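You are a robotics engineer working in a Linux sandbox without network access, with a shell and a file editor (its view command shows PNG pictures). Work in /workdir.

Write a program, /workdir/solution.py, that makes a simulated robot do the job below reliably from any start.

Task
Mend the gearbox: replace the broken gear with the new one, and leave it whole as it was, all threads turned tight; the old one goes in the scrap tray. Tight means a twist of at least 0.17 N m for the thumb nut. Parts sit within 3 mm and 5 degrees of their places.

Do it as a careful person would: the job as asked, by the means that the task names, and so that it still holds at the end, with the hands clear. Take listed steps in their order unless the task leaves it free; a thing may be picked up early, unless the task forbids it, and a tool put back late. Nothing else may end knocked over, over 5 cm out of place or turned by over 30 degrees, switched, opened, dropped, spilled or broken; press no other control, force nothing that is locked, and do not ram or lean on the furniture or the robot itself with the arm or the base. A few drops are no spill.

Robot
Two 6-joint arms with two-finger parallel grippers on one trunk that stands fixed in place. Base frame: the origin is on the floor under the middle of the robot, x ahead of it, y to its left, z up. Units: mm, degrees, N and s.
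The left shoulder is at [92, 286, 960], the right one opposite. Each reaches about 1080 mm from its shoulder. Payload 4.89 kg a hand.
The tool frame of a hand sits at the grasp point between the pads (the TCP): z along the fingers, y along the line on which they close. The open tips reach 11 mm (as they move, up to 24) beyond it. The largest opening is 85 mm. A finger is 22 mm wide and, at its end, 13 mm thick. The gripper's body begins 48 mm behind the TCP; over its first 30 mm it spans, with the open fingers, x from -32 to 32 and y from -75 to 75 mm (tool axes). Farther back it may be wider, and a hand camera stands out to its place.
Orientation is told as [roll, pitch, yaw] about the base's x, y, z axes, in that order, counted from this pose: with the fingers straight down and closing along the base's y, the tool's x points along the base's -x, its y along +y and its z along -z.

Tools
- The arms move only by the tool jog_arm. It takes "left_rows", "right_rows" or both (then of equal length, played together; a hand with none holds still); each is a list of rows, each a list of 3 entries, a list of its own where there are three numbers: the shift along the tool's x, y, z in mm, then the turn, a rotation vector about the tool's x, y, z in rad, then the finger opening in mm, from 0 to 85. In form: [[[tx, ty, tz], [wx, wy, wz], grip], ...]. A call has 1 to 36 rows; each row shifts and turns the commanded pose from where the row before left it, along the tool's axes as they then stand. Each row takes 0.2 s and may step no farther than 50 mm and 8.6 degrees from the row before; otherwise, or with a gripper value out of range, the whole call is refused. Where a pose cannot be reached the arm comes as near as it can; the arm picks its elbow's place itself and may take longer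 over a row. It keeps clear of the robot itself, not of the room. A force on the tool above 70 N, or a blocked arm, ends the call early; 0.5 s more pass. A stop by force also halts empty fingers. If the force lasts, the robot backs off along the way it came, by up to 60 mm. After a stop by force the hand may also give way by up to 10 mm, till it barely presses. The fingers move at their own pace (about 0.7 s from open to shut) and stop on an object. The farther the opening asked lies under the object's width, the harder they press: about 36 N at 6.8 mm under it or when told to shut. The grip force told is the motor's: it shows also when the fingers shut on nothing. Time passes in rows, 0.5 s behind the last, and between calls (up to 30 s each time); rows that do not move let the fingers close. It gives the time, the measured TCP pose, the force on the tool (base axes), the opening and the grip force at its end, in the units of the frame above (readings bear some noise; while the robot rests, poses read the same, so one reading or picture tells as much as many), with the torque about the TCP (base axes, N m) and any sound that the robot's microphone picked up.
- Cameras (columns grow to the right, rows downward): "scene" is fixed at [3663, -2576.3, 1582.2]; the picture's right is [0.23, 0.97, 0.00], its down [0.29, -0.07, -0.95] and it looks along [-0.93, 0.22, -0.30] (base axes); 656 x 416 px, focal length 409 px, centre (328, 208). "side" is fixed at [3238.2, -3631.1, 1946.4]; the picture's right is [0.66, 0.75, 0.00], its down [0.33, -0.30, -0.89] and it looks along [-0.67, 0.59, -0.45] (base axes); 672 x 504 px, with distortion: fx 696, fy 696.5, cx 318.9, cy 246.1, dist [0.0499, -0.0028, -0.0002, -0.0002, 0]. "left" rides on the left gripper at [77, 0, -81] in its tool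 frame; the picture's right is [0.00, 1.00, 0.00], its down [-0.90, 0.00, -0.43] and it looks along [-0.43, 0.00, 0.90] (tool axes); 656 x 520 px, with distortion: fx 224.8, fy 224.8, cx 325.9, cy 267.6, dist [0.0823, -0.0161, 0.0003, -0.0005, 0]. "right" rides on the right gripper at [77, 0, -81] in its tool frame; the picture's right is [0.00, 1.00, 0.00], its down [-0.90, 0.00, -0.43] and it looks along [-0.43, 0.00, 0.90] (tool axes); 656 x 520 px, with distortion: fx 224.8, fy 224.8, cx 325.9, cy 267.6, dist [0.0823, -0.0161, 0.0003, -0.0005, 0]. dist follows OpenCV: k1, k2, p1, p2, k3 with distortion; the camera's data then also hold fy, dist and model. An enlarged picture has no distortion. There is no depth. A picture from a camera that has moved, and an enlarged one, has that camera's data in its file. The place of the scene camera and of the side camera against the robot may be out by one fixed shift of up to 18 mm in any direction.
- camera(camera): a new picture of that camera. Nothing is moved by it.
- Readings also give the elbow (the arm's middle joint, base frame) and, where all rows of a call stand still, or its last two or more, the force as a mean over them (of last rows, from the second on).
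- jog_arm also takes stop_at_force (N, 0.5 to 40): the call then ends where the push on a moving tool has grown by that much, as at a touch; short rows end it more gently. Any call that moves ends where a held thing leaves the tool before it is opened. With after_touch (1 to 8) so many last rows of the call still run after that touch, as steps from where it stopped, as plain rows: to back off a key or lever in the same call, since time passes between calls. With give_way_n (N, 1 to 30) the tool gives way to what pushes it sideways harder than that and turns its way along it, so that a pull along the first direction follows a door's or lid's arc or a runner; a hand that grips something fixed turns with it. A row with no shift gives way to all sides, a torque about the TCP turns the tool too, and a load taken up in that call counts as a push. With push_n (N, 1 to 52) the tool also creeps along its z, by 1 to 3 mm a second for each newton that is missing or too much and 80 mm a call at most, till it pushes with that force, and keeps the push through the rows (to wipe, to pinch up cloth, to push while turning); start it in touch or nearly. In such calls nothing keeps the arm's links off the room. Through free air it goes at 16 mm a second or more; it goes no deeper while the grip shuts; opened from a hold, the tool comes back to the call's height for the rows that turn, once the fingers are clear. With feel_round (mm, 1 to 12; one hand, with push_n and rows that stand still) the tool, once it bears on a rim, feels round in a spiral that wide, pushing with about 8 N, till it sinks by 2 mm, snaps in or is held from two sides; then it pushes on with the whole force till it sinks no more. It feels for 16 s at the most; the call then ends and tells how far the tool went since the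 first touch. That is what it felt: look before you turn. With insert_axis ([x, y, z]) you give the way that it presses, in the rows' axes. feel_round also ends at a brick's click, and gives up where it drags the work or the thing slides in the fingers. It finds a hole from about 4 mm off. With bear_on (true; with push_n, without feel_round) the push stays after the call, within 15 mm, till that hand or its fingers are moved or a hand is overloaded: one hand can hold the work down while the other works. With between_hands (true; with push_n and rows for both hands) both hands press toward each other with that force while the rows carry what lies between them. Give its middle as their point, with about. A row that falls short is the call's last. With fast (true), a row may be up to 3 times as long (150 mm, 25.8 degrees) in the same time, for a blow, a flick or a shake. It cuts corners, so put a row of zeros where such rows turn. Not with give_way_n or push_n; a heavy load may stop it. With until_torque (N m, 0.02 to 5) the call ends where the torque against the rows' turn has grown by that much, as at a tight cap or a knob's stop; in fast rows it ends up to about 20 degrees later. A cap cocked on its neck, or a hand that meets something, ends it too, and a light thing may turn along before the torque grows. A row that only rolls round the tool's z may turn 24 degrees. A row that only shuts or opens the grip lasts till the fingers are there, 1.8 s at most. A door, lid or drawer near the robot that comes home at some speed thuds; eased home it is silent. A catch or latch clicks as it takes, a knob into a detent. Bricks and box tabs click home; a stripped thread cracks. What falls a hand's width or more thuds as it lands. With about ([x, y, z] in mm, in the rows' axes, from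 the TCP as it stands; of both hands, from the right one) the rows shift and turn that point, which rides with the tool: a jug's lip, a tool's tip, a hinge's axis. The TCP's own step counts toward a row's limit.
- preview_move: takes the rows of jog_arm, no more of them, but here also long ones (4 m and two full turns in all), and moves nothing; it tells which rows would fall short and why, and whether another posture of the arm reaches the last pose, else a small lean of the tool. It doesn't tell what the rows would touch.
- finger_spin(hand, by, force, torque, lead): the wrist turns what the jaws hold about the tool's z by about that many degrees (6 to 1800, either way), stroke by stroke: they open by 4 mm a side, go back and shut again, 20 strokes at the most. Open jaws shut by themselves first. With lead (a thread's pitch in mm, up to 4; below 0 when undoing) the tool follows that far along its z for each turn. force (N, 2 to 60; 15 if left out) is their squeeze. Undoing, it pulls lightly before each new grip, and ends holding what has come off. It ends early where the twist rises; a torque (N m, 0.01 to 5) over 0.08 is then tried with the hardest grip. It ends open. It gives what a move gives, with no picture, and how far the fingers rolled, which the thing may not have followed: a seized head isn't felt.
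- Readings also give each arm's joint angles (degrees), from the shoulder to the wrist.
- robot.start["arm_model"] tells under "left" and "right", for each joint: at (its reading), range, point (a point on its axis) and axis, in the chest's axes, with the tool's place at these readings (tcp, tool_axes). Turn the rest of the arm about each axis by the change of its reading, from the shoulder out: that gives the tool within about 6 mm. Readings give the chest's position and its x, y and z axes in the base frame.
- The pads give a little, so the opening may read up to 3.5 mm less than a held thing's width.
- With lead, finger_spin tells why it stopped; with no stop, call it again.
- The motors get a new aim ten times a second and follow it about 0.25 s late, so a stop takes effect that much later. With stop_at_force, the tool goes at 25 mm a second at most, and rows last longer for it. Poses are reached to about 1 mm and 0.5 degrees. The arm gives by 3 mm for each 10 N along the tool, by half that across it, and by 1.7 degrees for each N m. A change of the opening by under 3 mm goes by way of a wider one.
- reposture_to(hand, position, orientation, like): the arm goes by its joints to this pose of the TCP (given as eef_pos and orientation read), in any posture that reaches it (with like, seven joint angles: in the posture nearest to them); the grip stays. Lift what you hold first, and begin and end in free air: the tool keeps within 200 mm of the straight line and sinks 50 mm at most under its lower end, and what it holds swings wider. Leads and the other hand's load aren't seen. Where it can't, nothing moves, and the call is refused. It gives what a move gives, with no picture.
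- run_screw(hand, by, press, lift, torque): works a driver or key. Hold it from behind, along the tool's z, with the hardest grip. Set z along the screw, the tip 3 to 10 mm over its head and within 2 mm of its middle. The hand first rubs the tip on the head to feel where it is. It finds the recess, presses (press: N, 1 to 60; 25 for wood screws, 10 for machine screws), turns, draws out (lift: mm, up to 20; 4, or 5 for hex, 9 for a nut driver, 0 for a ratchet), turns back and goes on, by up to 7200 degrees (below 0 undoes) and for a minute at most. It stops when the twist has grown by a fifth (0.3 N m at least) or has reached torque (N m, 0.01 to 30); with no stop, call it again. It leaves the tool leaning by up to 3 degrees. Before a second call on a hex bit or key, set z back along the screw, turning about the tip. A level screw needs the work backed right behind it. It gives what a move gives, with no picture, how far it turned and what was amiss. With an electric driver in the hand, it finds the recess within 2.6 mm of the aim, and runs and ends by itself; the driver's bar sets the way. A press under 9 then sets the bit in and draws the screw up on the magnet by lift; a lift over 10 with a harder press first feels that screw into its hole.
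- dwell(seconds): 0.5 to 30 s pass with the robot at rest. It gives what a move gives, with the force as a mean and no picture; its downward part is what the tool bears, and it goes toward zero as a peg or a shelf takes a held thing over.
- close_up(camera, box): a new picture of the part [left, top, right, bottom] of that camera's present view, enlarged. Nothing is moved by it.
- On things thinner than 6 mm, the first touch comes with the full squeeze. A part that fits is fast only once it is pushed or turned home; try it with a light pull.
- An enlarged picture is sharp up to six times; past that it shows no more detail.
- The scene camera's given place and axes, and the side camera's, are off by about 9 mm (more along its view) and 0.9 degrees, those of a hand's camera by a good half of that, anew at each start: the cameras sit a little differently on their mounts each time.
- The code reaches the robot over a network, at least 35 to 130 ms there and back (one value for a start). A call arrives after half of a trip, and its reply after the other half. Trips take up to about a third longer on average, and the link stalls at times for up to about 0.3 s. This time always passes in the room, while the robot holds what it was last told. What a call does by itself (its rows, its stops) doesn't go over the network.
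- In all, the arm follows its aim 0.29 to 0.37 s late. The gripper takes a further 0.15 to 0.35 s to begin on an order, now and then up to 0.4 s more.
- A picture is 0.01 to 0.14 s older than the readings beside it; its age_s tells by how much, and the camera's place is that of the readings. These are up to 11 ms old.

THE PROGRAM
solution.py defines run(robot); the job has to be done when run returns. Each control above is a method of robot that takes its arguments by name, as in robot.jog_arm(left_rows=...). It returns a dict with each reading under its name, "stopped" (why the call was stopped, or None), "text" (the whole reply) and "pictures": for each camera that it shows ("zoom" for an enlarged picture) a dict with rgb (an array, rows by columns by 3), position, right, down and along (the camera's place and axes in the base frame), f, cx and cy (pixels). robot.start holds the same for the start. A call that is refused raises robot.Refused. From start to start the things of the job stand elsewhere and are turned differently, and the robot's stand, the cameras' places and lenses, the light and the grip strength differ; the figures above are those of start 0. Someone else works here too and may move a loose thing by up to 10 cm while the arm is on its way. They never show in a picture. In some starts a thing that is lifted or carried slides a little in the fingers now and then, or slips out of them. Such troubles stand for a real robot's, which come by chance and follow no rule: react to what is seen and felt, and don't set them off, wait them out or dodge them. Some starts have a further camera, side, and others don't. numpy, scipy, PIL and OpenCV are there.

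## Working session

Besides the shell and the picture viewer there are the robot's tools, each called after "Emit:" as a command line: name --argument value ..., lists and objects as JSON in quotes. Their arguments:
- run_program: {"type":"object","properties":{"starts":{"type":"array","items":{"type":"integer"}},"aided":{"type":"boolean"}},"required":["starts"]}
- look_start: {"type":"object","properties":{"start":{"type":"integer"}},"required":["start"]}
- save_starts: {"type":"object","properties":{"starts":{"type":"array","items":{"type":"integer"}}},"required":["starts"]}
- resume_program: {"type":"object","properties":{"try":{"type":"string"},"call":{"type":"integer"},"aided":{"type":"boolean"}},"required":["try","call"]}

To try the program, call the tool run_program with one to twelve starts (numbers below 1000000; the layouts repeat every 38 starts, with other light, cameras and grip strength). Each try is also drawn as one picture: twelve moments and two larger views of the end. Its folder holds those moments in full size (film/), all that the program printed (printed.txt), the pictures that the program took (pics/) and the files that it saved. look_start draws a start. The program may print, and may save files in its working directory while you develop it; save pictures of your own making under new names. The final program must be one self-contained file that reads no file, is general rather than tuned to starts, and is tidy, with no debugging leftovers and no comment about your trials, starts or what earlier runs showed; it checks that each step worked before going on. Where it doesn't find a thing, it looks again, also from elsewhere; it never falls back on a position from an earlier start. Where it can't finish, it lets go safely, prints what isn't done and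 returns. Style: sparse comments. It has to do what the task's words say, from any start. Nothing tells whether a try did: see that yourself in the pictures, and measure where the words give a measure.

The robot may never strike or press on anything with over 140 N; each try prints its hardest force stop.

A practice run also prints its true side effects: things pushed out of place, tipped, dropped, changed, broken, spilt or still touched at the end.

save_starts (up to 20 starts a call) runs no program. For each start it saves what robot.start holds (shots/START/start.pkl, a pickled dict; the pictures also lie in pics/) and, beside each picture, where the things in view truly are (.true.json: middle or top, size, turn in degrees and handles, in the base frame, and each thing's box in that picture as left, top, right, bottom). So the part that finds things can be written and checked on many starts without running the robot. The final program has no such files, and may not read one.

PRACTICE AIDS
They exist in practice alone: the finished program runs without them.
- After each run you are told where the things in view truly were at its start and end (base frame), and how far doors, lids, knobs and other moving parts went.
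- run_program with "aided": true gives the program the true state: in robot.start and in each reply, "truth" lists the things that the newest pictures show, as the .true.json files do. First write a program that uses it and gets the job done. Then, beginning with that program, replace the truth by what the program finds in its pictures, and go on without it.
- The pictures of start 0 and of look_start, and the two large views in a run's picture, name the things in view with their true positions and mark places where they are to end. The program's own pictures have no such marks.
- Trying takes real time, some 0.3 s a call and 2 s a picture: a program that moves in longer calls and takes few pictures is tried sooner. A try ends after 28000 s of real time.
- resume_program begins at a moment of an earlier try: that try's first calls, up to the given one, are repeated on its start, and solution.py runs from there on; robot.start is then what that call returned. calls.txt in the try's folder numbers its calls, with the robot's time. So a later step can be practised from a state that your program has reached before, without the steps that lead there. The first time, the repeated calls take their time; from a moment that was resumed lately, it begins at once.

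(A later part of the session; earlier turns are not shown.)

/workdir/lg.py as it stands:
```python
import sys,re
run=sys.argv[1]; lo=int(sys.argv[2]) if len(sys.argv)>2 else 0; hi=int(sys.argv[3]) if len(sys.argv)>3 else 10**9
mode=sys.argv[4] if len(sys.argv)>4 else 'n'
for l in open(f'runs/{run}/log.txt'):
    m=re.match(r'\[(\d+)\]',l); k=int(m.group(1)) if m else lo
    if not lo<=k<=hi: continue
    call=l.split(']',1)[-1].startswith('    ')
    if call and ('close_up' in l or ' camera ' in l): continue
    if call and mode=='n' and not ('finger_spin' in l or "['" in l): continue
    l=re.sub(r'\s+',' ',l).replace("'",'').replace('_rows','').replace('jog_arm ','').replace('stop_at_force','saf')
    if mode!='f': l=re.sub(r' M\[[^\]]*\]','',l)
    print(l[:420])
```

```bash
cd /workdir && cat src/d_hand.py src/e_job.py
```

```text
# ---- The hands. A hand's frame is its tool frame turned upright: z toward the wrist, the camera toward -x.

FLIP = np.diag([-1.0, 1.0, -1.0])
FINGER_TIP = 23.5
PALM = np.vstack([[(x, y, 48) for x in (-32, 0, 32) for y in range(-75, 76, 25)],
                  [(x, y, z) for x, z in ((-57, 60), (-82, 72), (-96, 95), (62, 72)) for y in (-20, 0, 20)],
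                  *(lifted(ring(46, 8), z) for z in (110, 200, 290))])


def pad_tips(width):
    """The four corners of the pads' ends; the fingers draw back as they open."""
    reach = math.sqrt(57 ** 2 - (width / 2 - 6.3) ** 2) - 33
    return np.array([(x, y, -reach) for x in (-11, 11) for y in (-width / 2, width / 2)])


def fingers(width, opening):
    """Points on the underside of the fingers as they close from an opening to a width."""
    return np.vstack([pad_tips(width), pad_tips(opening), pad_tips(opening) * (1, 1 + 26 / max(opening, 1), 1),
                      [(x, side * (opening / 2 + y), z) for x in (-20, 20) for side in (-1, 1) for y, z in ((30, 5), (40, 28))]])


def release(part, held, width, leans):
    """The lean that sets a held part down upright, or failing that on edge, and from least high.

    Gives its drawback, the hand's pose, and the level of the floor under it.
    """
    turns = turn(np.outer(leans, (0, 1, 0)))
    bottom, tips, palm = ((turns[:, 2] @ points.T).min(1) for points in (held(part.hull), pad_tips(width), PALM))
    floor = np.min([bottom, tips - 0.5, palm - 7], 0)
    tilt = np.degrees(np.arccos(np.clip(turns[:, 2] @ held.R[:, 2], -1, 1)))
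    drawback = np.where(tilt < part.rights_itself, tilt, 90 + 2 * np.abs(tilt - 90)) + 5 * (bottom - floor)
    best = drawback.argmin()
    return drawback[best], Frame([0, 0, 0], turns[best]), floor[best]


def frame_of(stance):
    """A stance is x, y, z, the turn about the vertical, and the wrist's lean toward x and y."""
    return Frame(stance[:3], turn([-stance[5], stance[4], 0]) @ turn(UP * stance[3]))


class Hand:
    def __init__(self, robot, side):
        self.robot, self.side = robot, side
        self.sign = 1 if side == "left" else -1
        self.shoulder = np.array([60.0, 420.0 * self.sign, 960.0])
        self.home = Frame([450, 330 * self.sign, 1100])
        self.grip, self.part, self.held, self.span, self.square = 85.0, None, None, 0.0, False
        self.read(robot.start)
        self.aim = self.stance(self.frame)
        self.lens = Lens()
        self.first = View(robot.start["pictures"][side], self.lens)
        self.mount = self.frame.inverse() @ self.first.given

    def read(self, reply):
        self.frame = Frame(reply[self.side + "_eef_pos"],
                           Rotation.from_euler("xyz", reply[self.side + "_orientation"], degrees=True).as_matrix())
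        self.width = reply[self.side + "_gripper_width"]
        self.moment = reply[self.side + "_moment"][2]

    def arm(self, frame):
        """The heading of the arm's plane, the forearm's end, and the reach left over, for a pose of the hand."""
        wrist = frame([0, 0, 242]) - self.shoulder
        heading = bearing(wrist) + self.sign * math.degrees(math.asin(min(134 / np.hypot(*wrist[:2]), 1)))
        normal = turn(UP * heading)[:, 1]
        end = wrist + 100 * unit(np.cross(frame.R[:, 2], normal)) + 134 * self.sign * normal
        return heading, end + self.shoulder, min(817 - np.linalg.norm(end), np.hypot(*end[:2]) - 200)

    def spare(self, frame):
        return self.arm(frame)[2]

    def stance(self, frame):
        lean = frame.tilt * unit(frame.R[:2, 2])
        yaw, heading = bearing(turn([lean[1], -lean[0], 0]) @ frame.R[:, 0]), self.arm(frame)[0]
        return np.r_[frame.p, heading + wrap(yaw - heading), lean]

    def twist(self, frame):
        return abs(self.stance(frame)[3] - self.arm(frame)[0])

    def leaning(self, frame, angle, about):
        """The pose tipped toward the shoulder about a point."""
        pivot = Frame(about, turn(angle * np.cross(UP, unit((self.shoulder - about) * (1, 1, 0)))))
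        return pivot @ Frame(frame.p - about, frame.R)

    def within_reach(self, frame, about=None):
        for angle in range(0, 60, 2):
            tipped = self.leaning(frame, angle, frame.p if about is None else about)
            if self.spare(tipped) > 3:
                break
        return tipped

    def body(self, frame, *more):
        """Points on the underside of the hand and the forearm, and further points that ride with the hand."""
        end = self.arm(frame)[1]
        forearm = [end + (self.shoulder + 350 * UP - end) * share + lifted(ring(35, 6), -40) for share in (0, 0.1, 0.2)]
        return np.vstack([frame(np.vstack([PALM, *more])), *forearm])

    def front(self):
        """The fingers and what they hold."""
        opening = max(self.grip, self.width)
        return np.vstack([fingers(min(self.width, opening), opening), *([self.held(self.part.hull)] if self.part else [])])

    def resting(self, leans=range(-60, 61)):
        """The pose over a floor, of those that lean so, from which the held part is best let go."""
        _, pose, floor = release(self.part, self.held, self.width, leans)
        load = pose @ self.held
        return Frame([*load(self.part.middle * UP)[:2], floor], load.yaw).inverse() @ pose

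    def rows(self, goal, step, count=None):
        change = goal - self.aim
        angle = abs(change[3]) + np.linalg.norm(change[4:])
        count = count or max(1, math.ceil(np.linalg.norm(change[:3]) / step), math.ceil(angle / 8.2))
        rows, at = [], frame_of(self.aim)
        for k in range(1, count + 1):
            # The robot takes shifts to a tenth of a millimetre, so each row makes up for the rounding of the last.
            rest = at.inverse() @ frame_of(self.aim + change * k / count)
            shift, rotation = rest.p.round(1), Rotation.from_matrix(rest.R).as_rotvec().round(4)
            at = at.nudged(np.r_[shift, np.degrees(rotation)])
            rows.append([(FLIP @ shift).tolist(), (FLIP @ rotation).tolist(), self.grip])
        self.aim = goal.copy()
        return rows

    def still(self, count):
        return [[[0, 0, 0], [0, 0, 0], self.grip]] * count

    def follow(self, reply, rebased=False):
        """Takes in a reply; notices a part that has left the fingers."""
        self.read(reply)
        measured = self.stance(self.frame)
        if rebased or np.abs(measured - self.aim)[3:].max() > 2:
            self.aim = measured
        elif reply["stopped"] or np.linalg.norm(self.frame.p - self.aim[:3]) > 4:
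            self.aim[:3] = self.frame.p
        if self.part:
            self.part.frame = self.frame @ self.held
            if self.width < 0.7 * self.span or "left the tool" in (reply["stopped"] or ""):
                part, self.part = self.part, None
                part.place, part.fell = None, True
                raise Mishap(f"the {part.name} slipped out of the fingers")
        return reply["stopped"]

    def play(self, rows, rebased=False, **options):
        for first in range(0, len(rows), 36):
            reply = self.robot.jog_arm(**{self.side + "_rows": rows[first:first + 36]}, **options)
            if first + 36 < len(rows) and not reply["stopped"]:
                continue
            return self.follow(reply, rebased)

    def move(self, *frames, settle=0, step=None):
        rows = []
        for frame in frames:
            goal = self.stance(frame)
            if np.abs(goal - self.aim).max() > 0.05:
                rows += (self.still(1) if rows else []) + self.rows(goal, step or (28 if self.part else 45))
        stopped = self.play(rows + self.still(settle))
        if stopped:
            raise Mishap(f"the {self.side} arm was stopped: {stopped}")

    def feel(self, frame, force, step=4.0):
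        """Goes slowly toward a pose; tells whether it touched something first."""
        self.aim[:3] = self.frame.p
        return bool(self.play(self.rows(self.stance(frame), step), stop_at_force=force))

    def press(self):
        self.play(self.still(10), True, push_n=8, give_way_n=1)

    def press_turned(self, angle):
        """Lifts the held gear off the teeth it rests on, turns it, and presses it down again."""
        self.play(self.rows(self.aim + (0, 0, 3, 0, 0, 0), 1) + self.still(2) + self.rows(self.aim + (0, 0, 0, angle, 0, 0), 1, 4))
        self.press()

    def wiggle(self):
        middle = self.aim.copy()
        self.play(sum((self.rows(middle + (0, 0, 0, yaw, 0, 0), 1, 7) for yaw in (7, -7, 14, -14, 0)), []), True, push_n=4)

    def feel_round(self):
        self.play(self.still(6), True, push_n=8, feel_round=3)

    def at(self, frame, tolerance):
        rest = frame.inverse() @ self.frame
        return np.linalg.norm(rest.p) < tolerance and Rotation.from_matrix(rest.R).magnitude() < math.radians(4)

    def draw_back(self, distance, settle=0):
        self.move(self.within_reach(frame_of(self.aim).backed(distance)), settle=settle, step=10)

    def set_grip(self, opening):
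        self.grip = float(opening)
        self.play(self.still(2))

    def travel(self, bench, goal, opening=None, settle=0):
        """Goes to a pose: up as far as need be, across, and down."""
        start = frame_of(self.aim)
        self.grip = self.grip if opening is None else float(opening)
        for z in np.arange(min(start.p[2], goal.p[2]), bench.z + 380, 12):
            corners = [self.within_reach(f.raised(z - f.p[2])) if z > f.p[2] else f for f in (start, goal)]
            a, b = map(self.stance, corners)
            count = 2 + int(apart(a, b) / 15 + abs(a[3] - b[3]) / 10)
            if all(bench.headroom(self.body(frame_of(s), self.front())).min() > 12 for s in np.linspace(a, b, count)):
                break
        self.move(*corners, goal, settle=settle)

    def spin(self, by, **options):
        reply = self.robot.finger_spin(hand=self.side, by=by, lead=math.copysign(PITCH, by), **options)
        return self.follow(reply, True) or "", abs(reply["fingers rolled"])

    def tighten(self):
        """Turns the nut between the open fingers slowly on till the wrist has felt four firm twists; tells whether it has."""
        opening, firm = self.grip, 0
        self.move(Frame(self.frame.p, self.arm(self.frame)[0] + 45), settle=2)
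        self.set_grip(0)
        twists = []  # dev
        for _ in range(28):
            self.play(self.rows(self.aim - (0, 0, 0, 5, 0, 0), 1, 3))
            twists.append(self.moment)  # dev
            firm += self.moment > 1.4 * TIGHT
            if firm == 4:
                break
        self.set_grip(opening)
        note("twists", twists)  # dev
        return firm == 4

    def viewpoint(self, target, distance, yaw=0, lean=0, aside=0):
        """A pose from which the camera looks at a point; yaw counts from the line from the shoulder."""
        frame = Frame(target, bearing(target - self.shoulder) + yaw)
        frame = frame.nudged(np.r_[-self.mount(distance * unit(np.array([aside, -0.12, 1]))), 0, 0, 0])
        return self.within_reach(self.leaning(frame, lean, target), target)

    def seen(self, picture, at_load=False):
        view = View(picture, self.lens)
        view.hand = view.given @ self.mount.inverse()
        half, local = self.width / 2, view.hand.inverse()
        blockers = [(0, side * (half + y), 11.8, y + 0.5, low, high) for side in (-1, 1)
                    for y, low, high in ((8, -FINGER_TIP - 0.5, -10), (12, -10, 12), (24, 12, 48))] + [(0, 0, 34, 75, 46, 60)]
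        if self.part and not at_load:
            load = self.held(self.part.hull)
            low, high = load.min(0), load.max(0)
            blockers.append((*(low + high)[:2] / 2, *(high - low)[:2] / 2 + 4, low[2] - 2, high[2]))
        view.veil = lambda points: hidden(local(points), local(view.camera.p), blockers)
        return view

    def look(self):
        return self.seen(self.robot.camera(camera=self.side)["pictures"][self.side])

    def close_up(self, points, at_load=False):
        present = copy.copy(self.first)
        present.given = self.frame @ self.mount
        pixels = present.project(points)
        low, high = pixels.min(0) - 6, pixels.max(0) + 6
        half = np.minimum(np.maximum((high - low) / 2, present.size / 12), present.size / 2)
        middle = np.clip((low + high) / 2, half, present.size - half)
        box = [int(v) for v in (*(middle - half), *(middle + half))]
        return self.seen(self.robot.close_up(camera=self.side, box=box)["pictures"]["zoom"], at_load)


# ---- Looking for things

OVERVIEW = 430


class Lookout:
    """Knows the bench and where the parts are, and looks for them with the hands' cameras."""

    def __init__(self, robot):
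        self.robot = robot
        self.hands = [Hand(robot, "left"), Hand(robot, "right")]
        self.box = self.bench = None

    def move_both(self, *frames):
        goals = [hand.stance(frame) for hand, frame in zip(self.hands, frames)]
        count = max(len(copy.copy(hand).rows(goal, 45)) for hand, goal in zip(self.hands, goals))
        reply = self.robot.jog_arm(**{hand.side + "_rows": hand.rows(goal, 45, count) + hand.still(2)
                                      for hand, goal in zip(self.hands, goals)})
        for hand in self.hands:
            hand.follow(reply)

    def use(self, hand):
        for other in self.hands:
            if other is not hand and np.linalg.norm(other.frame.p - other.home.p) > 10:
                other.travel(self.bench, other.home)
        return hand

    def nearest(self, point):
        return min(self.hands, key=lambda hand: apart(hand.shoulder, point))

    def lying(self, but=None):
        return [part for part in self.parts if part.place not in (None, "hand") and part is not but]

    def refresh(self, but=None):
        self.bench.furnish(self.lying(but))

    def measure_box(self, box, views):
        """Takes close looks at the gearbox with both hands; gives its pose if enough of them agree."""
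        close_ups = []
        for hand in sorted(self.hands, key=lambda h: -apart(h.shoulder, box.p)):
            poses = [hand.viewpoint(box(KNOB) + shift * unit(np.cross(UP, box.p - hand.shoulder)), *view)
                     for shift, *view in ((0, 220, 0, 35), (0, 200, 70), (70, 280, 0), (-70, 210, 0), (0, 200, -70))]
            self.move_both(*(poses[0].raised(60) if h is hand else h.home for h in self.hands))
            for k, pose in enumerate(poses):
                hand.move(pose, settle=5)
                close_ups.append(hand.close_up(box(BOX_CORNERS)))
                if k in (1, 2, 4):
                    views.append(hand.look())
            hand.draw_back(60)
        box, agreeing = calibrate(close_ups, box)
        note("box", box.p, box.yaw, len(agreeing), [h.lens.error for h in self.hands])  # dev
        return box if all(sum(view.lens is hand.lens for view in agreeing) >= 2 for hand in self.hands) else None

    def survey(self):
        views = []
        for x, y, z, yaw, lean in ((600, 230, 1120, 0, 20), (600, 300, 1150, -25, 25), (520, 170, 1150, 20, 30), (680, 200, 1150, 0, 15)):
            self.move_both(*(frame_of([x, y * hand.sign, z, yaw * hand.sign, -lean, 0]) for hand in self.hands))
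            for hand in self.hands:
                views.append(hand.look())
                if len(views) <= 2:
                    views[-1].balance()
            rough = find_gearbox(views)
            self.box = rough and self.measure_box(rough, views)
            if self.box:
                break
        else:
            raise Lost("the gearbox is not in sight")
        self.bench = Bench(self.box, views)
        dump_map(self, views)  # dev
        self.nuts = [Nut(self.box @ Frame([x, 0, NUT_SEAT])) for x in (-STUD, STUD)]
        self.cover = Cover(self.box.raised(COVER_SEAT))
        self.old, self.new = BrokenGear(self.box.raised(GEAR_SEAT)), Gear(self.box.raised(GEAR_SEAT), None)
        self.tray = Tray(self.box, None)
        self.parts = [*self.nuts, self.cover, self.old, self.new, self.tray]
        for part in (self.tray, self.new):
            self.pick_out(part, views)
            self.bench.forget(part)

    def pick_out(self, part, views):
        """Looks closely at the places where the pictures show something like the part, the most often seen first."""
        spots = np.array([spot for view in views for spot in self.sightings(view, part)]).reshape(-1, 3)
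        for _ in range(5):
            group = max(apart(spots[:, None], spots) < 20, key=sum, default=[])
            if sum(group) < 2:
                break
            part.frame, spots = Frame(np.median(spots[group], 0)), spots[~group]
            note(part.name, part.frame.p, sum(group), len(spots))  # dev
            hand = self.use(self.nearest(part.frame.p))
            hand.travel(self.bench, hand.viewpoint(part.frame.p, OVERVIEW), settle=4)
            if self.locate(hand, part, part.frame.p):
                return
        self.find(part)

    def sightings(self, view, part):
        """Places on the bench where a patch of the part's colour and size lies, the nearest to its last place first."""
        gearbox = [self.box(solid) for solid in (STAND, np.vstack(WORKS), *[BASE] * isinstance(part, Gear))]
        known = [p.frame.p for p in self.lying(part) if p.place != "box" and p is not self.tray and part is not self.tray]
        spots = []
        for pixel, area in sum((blobs(view, part.colours[0], gearbox, shade) for shade in (0.9, 0.55, 1.15)), []):
            spot = view.at_height(pixel, self.bench.z + part.middle) - part.middle * UP
            if (part.area[0] < area * view.pixel_area(spot) < part.area[1] and self.bench.top[self.bench.cells(spot)]
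                    and not view.veil(spot[None])[0] and all(apart(spot, other) > 12 for other in known + spots)
                    and apart(spot, self.nearest(spot).shoulder) < 1060):
                spots.append(spot)
        return sorted(spots, key=lambda spot: apart(spot, part.frame.p))

    def locate(self, hand, part, guess):
        """Takes a close look at a place on the bench; notes the part's pose if it stands upright there."""
        view = hand.close_up(guess + prism(ring(part.radius + 15, 12), 0, 25))
        for spot in sorted(self.sightings(view, part), key=lambda spot: apart(spot, guess))[:2] + [guess] * (part is self.tray):
            slack = 12 if part is self.tray else 2.5
            frame, share = fit(view, part.shape, Frame(spot, part.frame.yaw), [slack, slack, 1, 0, 0, part.period / 3])
            note("locate", part.name, frame.p, frame.yaw, "blob", spot - frame.p, "was", part.frame.p - frame.p, share)  # dev
            if share > part.likeness:
                middle = view.at_height(view.project(frame(part.middle * UP)), self.bench.z + part.middle)
                part.frame, part.place = Frame(middle - part.middle * UP, frame.yaw), "bench"
                return True
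        return False

    def viewpoints(self, hand, target, distance):
        """Three safe poses with a free line of sight to a point, from directions well apart."""
        options, chosen = [], []
        for extra, yaw, aside in itertools.product((0, 80, 160), (0, 45, -45, 90, -90), (-0.9, 0, 0.9)):
            pose = hand.viewpoint(target, distance + extra, yaw, aside=aside)
            sight = (pose @ hand.mount).p - target
            blocked = (self.bench.headroom(target + np.geomspace(0.04, 1, 30)[:, None] * sight, 0) < 4).sum()
            if self.bench.headroom(hand.body(pose, fingers(85, 85))).min() > 20 and hand.spare(pose) > 0:
                options.append((0.4 * blocked + extra / 300 + abs(yaw) / 500, unit(sight), pose))
        while options and len(chosen) < 3:
            chosen.append(min(options, key=lambda o: o[0] + max((2 * o[1] @ c[1] for c in chosen), default=o[1][2])))
            options = [o for o in options if o[1] @ chosen[-1][1] < 0.97]
        return [pose for _, _, pose in chosen]

    def unclear(self, view, part):
        """The pixels in which something else could be taken for the part."""
        image = np.zeros(view.size[::-1], np.uint8)
        for solid in MOTORS if isinstance(part, Nut) else (BASE, STAND):
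            paint(image, view.project(self.box(solid)), 1)
        paint(image, view.project(self.box(PLATE)), 0)
        covered = self.cover.place == "box"
        solids = [self.box(solid) for solid in WORKS if not covered]
        solids += [p.frame(solid) for p in self.lying(part) for solid in p.solids
                   if p not in (self.tray, self.cover) and not (covered and p.place == "box" and isinstance(p, Gear))]
        for solid in solids:
            paint(image, view.project(solid + 2 * unit(solid - solid.mean(0))), 1)
        return image

    def examine(self, part, frame, half_x, half_y, height):
        """Looks into a space from three sides; notes the part's pose, whatever it is, if it lies there."""
        places = frame(np.mgrid[-half_x:half_x + 1:4.0, -half_y:half_y + 1:4.0, 5:height:4.0].reshape(3, -1).T)
        hand, views = self.use(self.nearest(frame.p)), []
        for pose in self.viewpoints(hand, frame.p + 10 * UP, 200 + max(half_x, part.radius)):
            hand.travel(self.bench, pose, 85, settle=5)
            views.append(hand.close_up(frame(prism(oblong(half_x + part.radius, half_y + part.radius), 0, height + 10))))
        keep_examined(self, part, views, places)  # dev
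        found = views and fallen_poses(views, [self.unclear(view, part) for view in views], part, places)
        if not found:
            return False

        def sunk(pose):
            return max(self.bench.z - part.bottom(pose), 0)

        pose = max(found, key=lambda f: f[1] * (1 - 0.03 * np.clip(sunk(f[0]) - 2.5, 0, 6) - f[0].tilt / 9000))[0]
        yaw = part.frame.yaw + wrap(pose.yaw - part.frame.yaw, 180)
        offset = pose.p - part.seat.p
        if (pose.tilt < 8 and apart(pose.p, part.seat.p) < 5 and -3 < offset[2] < 9
                and (part is not self.cover or abs(wrap(yaw - part.seat.yaw, 180)) < 5)):
            part.frame, part.place = part.seat.raised(max(offset[2] - 1, 0)), "box"
        elif pose.tilt < 15 and pose.p[2] < self.bench.z + 3 and not self.tray.holds(pose.p):
            part.frame, part.place = Frame([*pose.p[:2], self.bench.z], yaw), "bench"
        else:
            part.frame, part.place = pose.raised(sunk(pose)) @ Frame([0, 0, 0], round(wrap(yaw - pose.yaw))), "astray"
        note("examined", part.name, part.place, part.frame(part.middle * UP), "axis", pose.R[:, 2], pose.tilt, yaw, "sunk", sunk(pose))  # dev
        return True

    def find(self, part):
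        """Looks for a part around its last place, on and beside the gearbox, and then all over the bench."""
        part.place, last = None, np.r_[part.frame.p[:2], self.bench.z]
        self.refresh()
        grid = [np.array([x, y, self.bench.z]) for x in (550, 750, 950) for y in (-350, -120, 120, 350)]
        grid = sorted((p for p in grid if self.bench.top[self.bench.cells(p)]), key=lambda p: apart(p, last))
        beside = [(self.box @ Frame([x, y, 0]), half_x, half_y, 36) for side in (-1, 1)
                  for x, y, half_x, half_y in ((105 * side, 0, 24, 60), (0, 52 * side, 88, 24))]
        on_top = [(self.box @ Frame([x, 0, NUT_SEAT if self.cover.place == "box" else 94]), 48, 36, 44) for x in (-42, 42)]
        spaces = {k: sorted(group, key=lambda space: apart(space[0].p, last)) for k, group in ((0, on_top), (3, beside))}
        tried, cluttered = [], []
        for k, (target, yaw) in enumerate([(last, 0), (last, 70), (last, -70), *((p, 0) for p in grid)]):
            hand = self.use(self.nearest(target))
            hand.travel(self.bench, hand.viewpoint(target, OVERVIEW, yaw), 85, settle=4)
            for spot in self.sightings(hand.look(), part)[:5]:
                height = self.bench.fixed[self.bench.cells(spot)]
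                note("sighting", part.name, spot, height)  # dev
                if part is self.tray:
                    self.locate(hand, part, spot)
                elif height < 120 and all(apart(spot, other) > 15 for other in tried[-8:]):
                    tried.append(spot)
                    if height > 10 and min(apart(spot, self.box.p), apart(spot, self.tray.frame.p) + 50) > 120:
                        cluttered.append(spot)
                    else:
                        self.examine(part, Frame(spot), 28, 28, 40)
                if part.place:
                    return
            if part is not self.tray and any(self.examine(part, *space) for space in spaces.get(k, [])):
                return
        if not any(self.examine(part, Frame(spot), 36, 36, 90) for spot in sorted(cluttered, key=lambda p: apart(p, last))[:8]):
            raise Lost(f"the {part.name} is not in sight")

    def inspect(self, hand):
        """Measures how the part sits in the fingers."""
        part = hand.part
        view = hand.close_up(part.surroundings(hand.frame @ hand.held, 8), at_load=True)
        swing = 5 if part is self.cover else part.period / 3
        frame, share = fit(view, part.shape, view.hand @ hand.held, [2.5, 0.6, 2.5, 1, 4, swing], view.hand.R)
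        held = view.hand.inverse() @ frame
        note("inspect", part.name, held.p, Rotation.from_matrix(held.R @ hand.held.R.T).as_rotvec(degrees=True), "was", hand.held.p, share)  # dev
        if share > part.likeness:
            hand.held = held
        return share > part.likeness

    def in_seat(self, hand, part):
        """Draws the open hand back and looks whether a part sits in its place."""
        hand.draw_back(50, settle=4)
        for yaw in (None, 60, -60):
            if yaw:
                hand.travel(self.bench, hand.viewpoint(part.seat.p, 170, yaw), settle=4)
            view = hand.close_up(part.surroundings(part.seat, 12))
            frame, share = fit(view, part.shape, Frame(part.seat.p, part.frame.yaw), [0.4, 0.4, 3, 2, 2, min(part.period / 3, 10)])
            note("seat", part.name, frame.p - part.seat.p, frame.tilt, wrap(frame.yaw - part.seat.yaw, part.period), share)  # dev
            if share > 0.5 and -2.5 < frame.p[2] - part.seat.p[2] < 3.5 and frame.tilt < 4:
                part.frame = Frame(part.seat.p, frame.yaw)
                return True
        return False

    def mesh(self, hand):
        """The turn at which the new gear's teeth fall between those of both small gears."""
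        hand.travel(self.bench, hand.viewpoint(self.box([0, 0, PIN_TOP]), 190), settle=4)
        view = hand.close_up(self.box(lifted(oblong(62, 28), PIN_TOP - 8)))
        phases = []
        for x in (-PINION, PINION):
            gap_inward = self.box @ Frame([x, 0, GEAR_SEAT], PINION_TOOTH / 2)
            frame, share = fit(view, SMALL_GEAR, gap_inward, [0.4, 0.4, 0.5, 0, 0, PINION_TOOTH / 3])
            note("pinion", frame.p - gap_inward.p, wrap(frame.yaw - gap_inward.yaw, PINION_TOOTH), share)  # dev
            if share > 0.4:
                phases.append(np.exp(-2j * np.pi * (frame.yaw - gap_inward.yaw) / PINION_TOOTH))
        return self.box.yaw + np.angle(sum(phases)) / (2 * np.pi) * TOOTH
```

```bash
cd /workdir && cat src/f_handling.py
```

```text
# ---- Taking things up and setting them down

LEANS = (0, 12, -12, 24, -24, 36, -36, 48, -48, 57, -57)
SEATED = 1.8


class Handler(Lookout):
    def holder(self, part):
        return next(hand for hand in self.hands if hand.part is part)

    def seat_hands(self, part):
        """The hands that can work at the part's seat: those with reach to spare, else the better one."""
        spare = [hand.spare(part.seat.raised(part.grip_height + 20)) for hand in self.hands]
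        return [hand for hand, reach in zip(self.hands, spare) if reach >= min(max(spare), 15)]

    def cost(self, hand, frame, *points):
        """How unfit a pose is: out of reach, near to things, leaning along the arm, or with the wrist near its stop."""
        twist = hand.twist(frame)
        if hand.spare(frame) < 3 or twist > 173:
            return math.inf
        along_arm = abs(frame.R[:, 2] @ turn(UP * hand.arm(frame)[0])[:, 0])
        return self.bench.risk(hand.body(frame, *points)) + twist / 20 + 60 * along_arm

    def square_grasps(self, hand, part):
        """Poses that hold an upright part as it must be held to go into its seat, each with its drawback."""
        if part is self.cover:
            holds = [Frame(part.grip_height * UP, yaw) for yaw in (-90, 90)]
            return [(hand.twist(part.seat @ hold) / 10, part.frame @ hold) for hold in holds]
        step = 180 if isinstance(part, Gear) and part.place == "box" else 15
        return [(0, Frame(part.frame.p + part.grip_height * UP, self.box.yaw + yaw)) for yaw in range(0, 360, step)]

    def loose_grasps(self, hand, part):
        """Poses that hold a part however it lies, the fingers staying above its lowest point; each with drawback and width."""
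        axis, floor, heading = part.frame.R[:, 2], part.bottom(part.frame), bearing(part.frame.p - hand.shoulder)
        for point, width, step, level in part.grips:
            tips = pad_tips(width)
            pads = np.vstack([tips, tips + 20 * UP])
            for yaw, lean in itertools.product(range(0, 360, step), LEANS):
                across = (turn(UP * (heading + yaw)) if step < 180 else part.frame.R @ turn(UP * yaw))[:, 1]
                across = unit(across - (across @ axis) * axis)
                up = unit(UP - across[2] * across)
                R = np.c_[np.cross(across, up), across, up] @ turn([0, lean, 0])
                for aside in (-8, -4, 0, 4, 8):
                    grasps = [(depth, Frame(part.frame(point) - R @ [aside, 0, tips[0, 2] + depth], R)) for depth in (7, 5, 3.5, 2.3)]
                    grasps = [(depth, grasp) for depth, grasp in grasps if abs(across[2]) < 0.7
                              and grasp(tips)[:, 2].min() > floor + 1 and part.frame.inverse()(grasp(pads))[:, 2].min() > level]
                    for depth, grasp in grasps[::2]:
                        held = grasp.inverse() @ part.frame
                        if held(part.hull)[:, 2].max() < 42:
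                            righting = 0 if part is self.old else 4 * release(part, held, width, range(-60, 61, 3))[0]
                            yield 400 + 2 * (grasp.tilt + width + abs(aside)) + 150 * abs(across[2]) - 10 * depth + righting, grasp, width

    def plan_grasp(self, part, hands):
        """The best hand, pose and width for taking a part, with a liking for the given hands; and whether the hold is square."""
        self.refresh(part)
        options = []
        for hand in self.hands:
            grasps = [(*grasp, part.width, True) for grasp in self.square_grasps(hand, part) if part.place != "astray"]
            if part.place != "box":
                grasps += [(*grasp, False) for grasp in self.loose_grasps(hand, part)]
            for drawback, grasp, width, square in grasps:
                for missed, tried in part.missed:
                    if tried == width and apart(grasp.p, missed.p) < 25:
                        drawback += 250 + 150 * (np.linalg.norm(grasp.p - missed.p) < 8 and np.trace(grasp.R.T @ missed.R) > 2.7)
                cost = self.cost(hand, grasp, *[fingers(width, width + 16)] * (part.place != "box"))
                options.append((cost + drawback + (300 if square else 60) * (hand not in hands)
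                                - min(hand.spare(grasp.raised(12)), 30), hand, grasp, width, square))
        self.refresh()
        cost, hand, grasp, width, square = min(options, key=lambda option: option[0], default=[math.inf] * 5)
        if cost == math.inf:
            raise Lost(f"the {part.name} is out of reach")
        note("grasp", part.name, hand.side, hand.stance(grasp), "cost", cost, "spare", hand.spare(grasp), width, square)  # dev
        return self.use(hand), grasp, width, square

    def miss(self, part, grasp, width, why):
        part.missed.append((grasp, width))
        part.place = None
        raise Mishap(f"the {part.name} was not taken: {why}")

    def reach_round(self, hand, part, grasp, width, height=14):
        above = hand.within_reach(grasp.backed(height))
        hand.move(above, settle=1)
        if not hand.at(above, 8):
            self.miss(part, grasp, width, "the arm fell short")
        if hand.feel(grasp, 8, 3) and not hand.at(grasp, 3):
            self.miss(part, grasp, width, "the fingers met something")

    def shut_and_lift(self, hand, part, width, square, height):
        grasp = hand.frame
        hand.set_grip(0)
        if abs(hand.width - width) > max(3, width / 4):
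            hand.set_grip(width + 14)
            self.miss(part, grasp, width, "the fingers missed it")
        hand.part, hand.span, hand.square, part.place = part, hand.width, square, "hand"
        hand.held = hand.frame.inverse() @ part.frame
        hand.held.p[1] = 0
        self.refresh()
        if hand.feel(hand.within_reach(frame_of(hand.aim).raised(height)), 20, 4):
            self.let_go(hand, None)
            self.miss(part, grasp, width, "it is stuck")
        hand.draw_back(12 if square else 35)

    def let_go(self, hand, place):
        part, hand.part = hand.part, None
        part.frame, part.place, part.fell = hand.frame @ hand.held, place, False
        hand.set_grip(hand.span + 14)
        self.refresh()

    def lift_off(self, part):
        """Takes a part out of the gearbox, unscrewing it if it is a nut."""
        hand, grasp, width, _ = self.plan_grasp(part, self.seat_hands(part))
        hand.travel(self.bench, hand.within_reach(grasp.raised(35)), width + 14)
        self.reach_round(hand, part, grasp, width)
        if isinstance(part, Nut):
            for _ in range(8):
                stopped, _ = hand.spin(-1800, force=20)
                if "come off" in stopped or "nothing" in stopped:
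                    break
            part.frame = Frame(hand.frame.p - part.grip_height * UP, hand.frame.yaw)
            if "come off" not in stopped:
                self.miss(part, grasp, width, "it did not come off its thread")
        self.shut_and_lift(hand, part, width, True, 8 if isinstance(part, Nut) else 18)

    def pick(self, part, hands):
        """Takes up a loose part; one on the bench after a last look, which may call the attempt off."""
        hand, grasp, width, square = self.plan_grasp(part, hands)
        if part.place == "bench":
            planned = part.frame
            lookout = hand.within_reach(grasp.raised(48)) if grasp.tilt < 40 else hand.viewpoint(planned.p, 260)
            hand.travel(self.bench, lookout, width + 16, settle=4)
            if not self.locate(hand, part, planned.p):
                self.find(part)
                if part.place == "bench" and apart(part.frame.p, planned.p) < 10:
                    part.place = "astray"
                return
            swing = wrap(part.frame.yaw - planned.yaw, 180) if part is self.cover else 0
            if apart(part.frame.p, planned.p) > 10 or abs(swing) > 8:
                return
            grasp = Frame(part.frame.p, swing) @ Frame(grasp.p - planned.p, grasp.R)
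        if not square:
            hand.travel(self.bench, hand.within_reach(grasp.backed(60)), width + 16)
        self.reach_round(hand, part, grasp, width, 14 if square else 28)
        self.shut_and_lift(hand, part, width, square, 10)

    def take(self, part, hands):
        for _ in range(8):
            if part.place == "hand":
                return self.holder(part)
            if part.place is None:
                self.find(part)
            elif part.place == "box":
                self.lift_off(part)
            else:
                self.pick(part, hands)
        raise Mishap(f"the {part.name} could not be taken")

    def spots(self, part, hands):
        """Bare places for a part that all the given hands reach upright, each with the effort it takes, the best first."""
        bench = self.bench
        points = bench.points[::3, ::3][bench.room[::3, ::3] > 25]
        points = points[np.all([np.abs(apart(points, hand.shoulder) - 640) < 245 for hand in hands], 0)]
        spots = []
        for yaw in (0, 90, -90) if part is self.cover else (0,):
            rim = bench.cells(points[:, None] + Frame([0, 0, 0], part.seat.yaw + yaw)(part.footprint))
            room, edge = bench.room[rim].min(1), bench.edge[rim].min(1)
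            effort = (apart(points, part.seat.p) + 0.3 * apart(points, hands[0].shoulder) + abs(yaw) / 3
                      + 4 * np.clip(40 - room, 0, 40) + 1.2 * np.clip(160 - edge, 0, 160))
            spots += [(effort[k], Frame(points[k], part.seat.yaw + yaw)) for k in np.flatnonzero(room >= 10)]
        return sorted(spots, key=lambda spot: spot[0])

    def parking(self, hand, hands):
        """Where to set the held part down, leaving room for the cover if that is still to come."""
        part, rest = hand.part, hand.resting()
        self.refresh()
        if self.cover.place == "box" and self.old.place == "box":
            for _, spot in self.spots(self.cover, self.seat_hands(self.cover)[:1])[:1]:
                self.bench.furnish([*self.lying(), Cover(spot)])
        spots = self.spots(part, [hand, *hands])
        options = [(effort + self.cost(hand, turned @ rest, fingers(hand.span, hand.span + 16)), turned)
                   for effort, spot in spots[:30] + spots[30:400:12]
                   for yaw in range(0, 360, 360 if part is self.cover else 30) for turned in [spot @ Frame([0, 0, 0], yaw)]]
        self.refresh()
        cost, spot = min(options, key=lambda option: option[0], default=(math.inf, None))
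        if cost == math.inf:
            raise Mishap(f"there is no room for the {part.name}")
        note("parking", part.name, hand.stance(spot @ rest), cost, "tilt", (rest @ hand.held).tilt, "fall", part.bottom(rest @ hand.held))  # dev
        return spot

    def set_down(self, hand, pose):
        """Lowers the held part till it touches or the fingers can go no lower; tells whether it may be let go."""
        above = hand.within_reach(pose.raised(14))
        hand.move(above, settle=1)
        if not hand.at(above, 8):
            return False
        touched = hand.feel(pose.raised(-7 if hand.square else -1), 3, 1.5)
        return not hand.square or touched and hand.frame.p[2] < pose.p[2] + 7

    def park(self, part, hands=()):
        """Sets the held part on the bench, as upright as the hold allows."""
        hand = self.use(self.holder(part))
        for _ in range(6):
            spot = self.parking(hand, hands)
            patch = spot(np.vstack([part.footprint, part.footprint + 10 * unit(part.footprint)]))
            hand.travel(self.bench, hand.within_reach((spot @ hand.resting()).raised(60)), settle=3)
            sure = hand.square and self.inspect(hand)
            if not self.bench.confirm_bare(hand.look(), patch):
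                note("spot is taken")  # dev
                continue
            if self.set_down(hand, spot @ hand.resting()):
                self.let_go(hand, "bench" if sure else None)
                part.frame = Frame([*part.frame.p[:2], self.bench.z], part.frame.yaw)
                return hand.draw_back(35)
            self.bench.bare[self.bench.cells(patch)] = False
            hand.draw_back(40)
        raise Mishap(f"the {part.name} could not be set down")

    def fetch(self, part):
        """Gets a part squarely into a hand that reaches its seat, by way of the bench if need be."""
        hands = self.seat_hands(part)
        for _ in range(8):
            hand = self.take(part, hands)
            if hand in hands and hand.square and hand.held.tilt < 4:
                return hand
            self.park(part, hands[:1])
        raise Mishap(f"no square grip on the {part.name}")

    def coax(self, hand, seat, again):
        """Works a part that has stopped on a pin, a stud or the small gears' teeth on into its seat; tells whether it is there."""
        part, teeth = hand.part, 9 if isinstance(hand.part, Gear) else SEATED

        def height():
            return part.frame.p[2] - seat.p[2]

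        note("inserting", part.name, height())  # dev
        if height() > SEATED:
            hand.press()
        if height() > teeth and (again or part is not self.cover):
            hand.feel_round()
        for angle in (4, -8, 12, -16, 21, -13):
            if SEATED < height() < teeth:
                hand.press_turned(angle)
        if SEATED < height() < teeth and again:
            hand.wiggle()
        note("inserted", part.name, height())  # dev
        return height() <= SEATED

    def insert(self, hand, seats, top):
        """Lowers the held part into one of the seats, over a pin or studs that end at the height top."""
        part, is_gear = hand.part, isinstance(hand.part, Gear)
        options = [(self.cost(hand, pose) + 30 * abs(pose.R[:, 1] @ self.box.R[:, 0]) * is_gear, k)
                   for k, pose in enumerate(seat @ hand.held.inverse() for seat in seats)]
        seat = seats[min(options)[1]]
        entry = self.box.p[2] + top - seat.p[2]
        hand.travel(self.bench, hand.within_reach((seat @ hand.held.inverse()).raised(entry + 14)), settle=4)
        for attempt in range(3):
            if not self.inspect(hand) or hand.held.tilt > 5:
                break
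            pose = seat @ hand.held.inverse()
            hand.move(pose.raised(entry + 4), step=3, settle=2)
            hand.feel(pose.raised(-4), 8, 1.0)
            if self.coax(hand, seat, attempt > 0):
                return
            hand.move(hand.within_reach(pose.raised(entry + 14)), step=5, settle=3)
        self.park(part)
        part.place = None
        raise Mishap(f"the {part.name} does not go in as it is held")
```

```bash
cd /workdir && cat src/g_job.py; cat x7.py
```

```text
# ---- The job

class Job(Handler):
    def put_aside(self, part):
        for _ in range(8):
            if part.place is None:
                self.find(part)
            if part.place == "bench":
                return
            self.take(part, self.seat_hands(part))
            self.park(part)
        raise Mishap(f"the {part.name} does not come to stand on the bench")

    def tray_poses(self, hand):
        """Poses that bring the held gear to the middle of the tray's floor, leaning as far as the reach asks."""
        floor, rest, poses = self.tray.frame.p + Tray.floor * UP, hand.resting([0]), []
        for yaw in range(0, 360, 30):
            pose = hand.within_reach((Frame(floor, yaw) @ rest).raised(70), floor + 70 * UP).raised(-70)
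            poses.append(pose.raised(floor[2] - pose(hand.front())[:, 2].min()))
        return sorted((p for p in poses if p.tilt < 36), key=lambda p: self.cost(hand, p, fingers(hand.span, hand.span + 14)))

    def lay_in_tray(self, hand):
        part = hand.part
        for _ in range(4):
            poses, planned = self.tray_poses(hand), self.tray.frame.p
            if not poses:
                break
            hand.travel(self.bench, poses[0].raised(70), settle=3)
            if not (self.locate(hand, self.tray, planned)
                    or any(self.locate(hand, self.tray, spot) for spot in self.sightings(hand.look(), self.tray)[:2])):
                break
            self.refresh()
            if apart(self.tray.frame.p, planned) < 12:
                pose = Frame(poses[0].p + self.tray.frame.p - planned, poses[0].R)
                hand.move(pose.raised(40))
                if not self.set_down(hand, pose):
                    break
                self.let_go(hand, "tray")
                hand.draw_back(60, settle=3)
                view = hand.close_up(self.tray.surroundings(self.tray.frame, 10))
                middle, around = (view.sample(view.mask("red"), view.project(Frame(part.frame.p)(lifted(ring(radius, 24), 4))), 0).mean()
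                                  for radius in (12, 32))
                note("in tray", middle, around)  # dev
                if middle > 0.6 or around < 0.4:
                    part.place = None
                return
        self.park(part, [self.nearest(self.tray.frame.p)])

    def scrap(self, part):
        for _ in range(6):
            if part.place is None:
                self.find(part)
            if part.place in ("bench", "astray"):
                self.find(self.tray)
                # One that has fallen into the tray is laid down anew, if it can be taken.
                if self.tray.holds(part.frame(part.middle * UP)) and (part.missed or not part.fell):
                    part.place = "tray"
            if part.place != "tray":
                self.lay_in_tray(self.take(part, [self.nearest(self.tray.frame.p)]))
            if part.place == "tray":
                return
        raise Mishap("the broken gear did not get into the tray")

    def put_in(self, part, seats, top):
        hand = self.fetch(part)
        self.insert(hand, seats, top)
        self.let_go(hand, "box")
        return hand

    def confirm(self, hand, part):
        if not self.in_seat(hand, part):
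            part.place = None
            raise Mishap(f"the {part.name} does not sit right")

    def fit_gear(self, part):
        self.put_aside(part)
        part.seat = Frame(part.seat.p, self.mesh(self.use(self.seat_hands(part)[0])))
        self.confirm(self.put_in(part, [part.seat @ Frame([0, 0, 0], k * TOOTH) for k in range(14)], PIN_TOP), part)

    def fit_cover(self, part):
        self.confirm(self.put_in(part, [part.seat], STUD_TOP), part)

    def screw_on(self, part):
        hand = self.put_in(part, [Frame(part.seat.p + THREAD * UP, yaw) for yaw in range(0, 360, 30)], STUD_TOP)
        hand.move(Frame(part.seat.p + (THREAD + part.grip_height) * UP, hand.frame.yaw), settle=2)
        rolled = 0
        for _ in range(5):
            stopped, angle = hand.spin(1800, force=15, torque=SNUG)
            rolled += angle
            if "rose to the torque" in stopped or "nothing" in stopped:
                break
        note("rolled", rolled)  # dev
        if rolled < 0.75 * 360 * THREAD / PITCH or not hand.tighten():
            part.place = None
            raise Mishap("the thumb nut did not run down tight")
        self.confirm(hand, part)

    def back_off(self):
        for hand in self.hands:
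            hand.aim = hand.stance(hand.frame)
            if hand.frame.p[2] < self.bench.z + 200:
                if not hand.part:
                    hand.set_grip(max(hand.grip, 30))
                hand.draw_back(35)

    def attempt(self, step, *arguments):
        """Does a step, going on after mishaps from wherever the things then are; tells whether it is done."""
        searches = 0
        for k in range(12):
            try:
                if k and self.bench:
                    self.back_off()
                step(*arguments)
                return True
            except (Mishap, self.robot.Refused) as mishap:
                print(f"Mishap: {mishap}")
                note("MISHAP", mishap)  # dev
                searches += isinstance(mishap, Lost)
                if searches == 2:
                    break
        return False

    def withdraw(self):
        """Sets down whatever is still held and takes the hands away."""
        self.back_off()
        for hand in self.hands:
            if hand.part:
                self.park(hand.part)
        self.use(None)

    def work(self):
        """Gives the steps that are not done."""
        if not self.attempt(self.survey):
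            return ["everything: the gearbox, the new gear or the tray was not found"]
        steps = [("taking off the first thumb nut", self.put_aside, self.nuts[0]),
                 ("taking off the second thumb nut", self.put_aside, self.nuts[1]),
                 ("taking off the cover", self.put_aside, self.cover),
                 ("putting the broken gear in the scrap tray", self.scrap, self.old),
                 ("fitting the new gear", self.fit_gear, self.new),
                 ("fitting the cover", self.fit_cover, self.cover),
                 ("tightening the first thumb nut", self.screw_on, self.nuts[0]),
                 ("tightening the second thumb nut", self.screw_on, self.nuts[1])]
        checkpoint(self, 8 - len(steps))  # dev
        while steps and self.attempt(*steps[0][1:]):
            del steps[0]
            checkpoint(self, 8 - len(steps))  # dev
        self.attempt(self.withdraw)
        return [name for name, _, _ in steps]


def run(robot):
    undone = Job(robot).work()
    print("Not done: " + "; ".join(undone) if undone else "The gearbox is mended.")


def _run(robot):
    job = Job(robot)
    job.survey()
    for part in (*job.nuts, job.cover):
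        job.attempt(job.put_aside, part)
    cover = job.cover
    true, hull, F = cover.frame, cover.hull, Frame([0, 0, 18], turn([180, 0, 0]))
    cover.grips = [(F([0, 0, 13]), 16, 30, -math.inf)]
    for k in range(3):
        try:
            cover.frame, cover.place = true @ F, "astray"
            cover.hull = F(np.maximum(hull, [-999, -999, 4]))
            hand = job.take(cover, job.hands)
            cover.hull = F(hull)
            job.park(cover)
            break
        except Mishap as e:
            note("FLIP", e); job.back_off()
    del cover.grips
    cover.hull = hull
    cover.missed = []
    note("=== FLIPPED")
    cover.place = None
    print(job.attempt(job.fit_cover, cover))
    job.withdraw()
_print = print
def print(*a):
    if not str(a[0]).startswith("Mishap"): _print(*a)
```

```bash
cd /workdir && python lg.py 042_start96 96 108 a | cut -c1-420; ls runs/042_start96; ls runs/042_start96/film
```

```text
[97] 566.00 {right: 3} r [854.7, -218.4, 829.0] [-0.2, -59.9, -66.8] F[-0.1, -0.2, 0.3] w15.8 g39.0 
[98] 568.90 {right: 11, saf: 3} r [855.9, -218.0, 818.0] [-0.3, -59.3, -66.7] F[-0.9, 0.9, -1.2] w15.8 g39.2 ["stopped in row 11 (right hand): the force on the tool changed by as much as was asked; the commanded pose now lies on the rows line, as far along as the tool got"] 
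[99] 570.40 {right: 2} r [856.1, -218.3, 819.0] [0.3, -59.5, -67.4] F[-0.3, 0.1, -0.5] w29.6 g0.1 
[100] 572.00 {right: 4} r [852.5, -218.3, 823.0] [-1.2, -60.8, -67.0] F[24.1, -56.2, -17.8] w29.6 g0.1 
[100] === FLIPPED 
[101] 573.00 {right: 25} r [850.8, -215.6, 832.6] [-1.7, -60.6, -66.7] F[0.8, -1.1, 1.0] w30.1 g0.1 [stops so far: 1, the hardest at 70 N, stopped in row 2 (right hand): the force on the tool passed its limit at 70 N (the readings are from after the stop); the commanded pose is now the measured one] 
[101] MISHAP the right arm was stopped: stopped in row 2 (right hand): the force on the tool passed its limit at 70 N (the readings are from after the stop); the commanded pose is now the measured one 
[102] 575.00 {right: 2} r [851.5, -217.0, 831.7] [-1.2, -61.3, -67.1] F[1.7, -2.0, 1.8] w85.3 g0.0 [stops so far: 1, the hardest at 70 N] 
[103] 576.50 {right: 4} r [847.0, -212.4, 844.0] [-2.1, -62.4, -67.0] F[17.2, -48.8, -4.5] w85.3 g0.0 [stops so far: 1, the hardest at 70 N] 
[104] 577.90 {right: 25} r [841.0, -196.0, 903.7] [-3.9, -67.4, -64.2] F[0.0, -1.4, -0.7] w85.3 g0.1 [stops so far: 2, the hardest at 70 N, stopped in row 4 (right hand): the force on the tool passed its limit at 70 N (the readings are from after the stop); the commanded pose is now the measured one] 
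[104] MISHAP the right arm was stopped: stopped in row 4 (right hand): the force on the tool passed its limit at 70 N (the readings are from after the stop); the commanded pose is now the measured one 
[105] 579.00 {right: 2} r [841.0, -196.1, 903.6] [-3.9, -67.4, -64.2] F[-0.7, 0.2, 0.2] w85.3 g0.1 [stops so far: 2, the hardest at 70 N] 
[106] 580.60 {right: 4} r [838.6, -192.0, 915.5] [-5.1, -72.7, -63.5] F[20.4, -54.7, 2.2] w85.3 g0.0 [stops so far: 2, the hardest at 70 N] 
[107] 586.40 {right: 25} r [798.5, -232.6, 1063.7] [5.3, 0.7, 13.6] F[-0.4, 0.2, 0.1] w85.3 g0.0 [stops so far: 2, the hardest at 70 N] 
[108] sighting cover [ 874.32 -234.3 739.44] 0.00 
calls.txt
exam_114.pkl
film
film.png
fit_035_021.jpg
fit_038_022.jpg
fit_050_023.jpg
fit_067_024.jpg
fit_081_025.jpg
log.txt
map.png
masks.jpg
pics
printed.txt
sil_114a.jpg
solution.py
truth.txt
00_0s.png
01_15s.png
02_27s.png
03_40s.png
04_64s.png
05_76s.png
06_209s.png
07_284s.png
08_429s.png
09_517s.png
10_577s.png
11_611s.png
```

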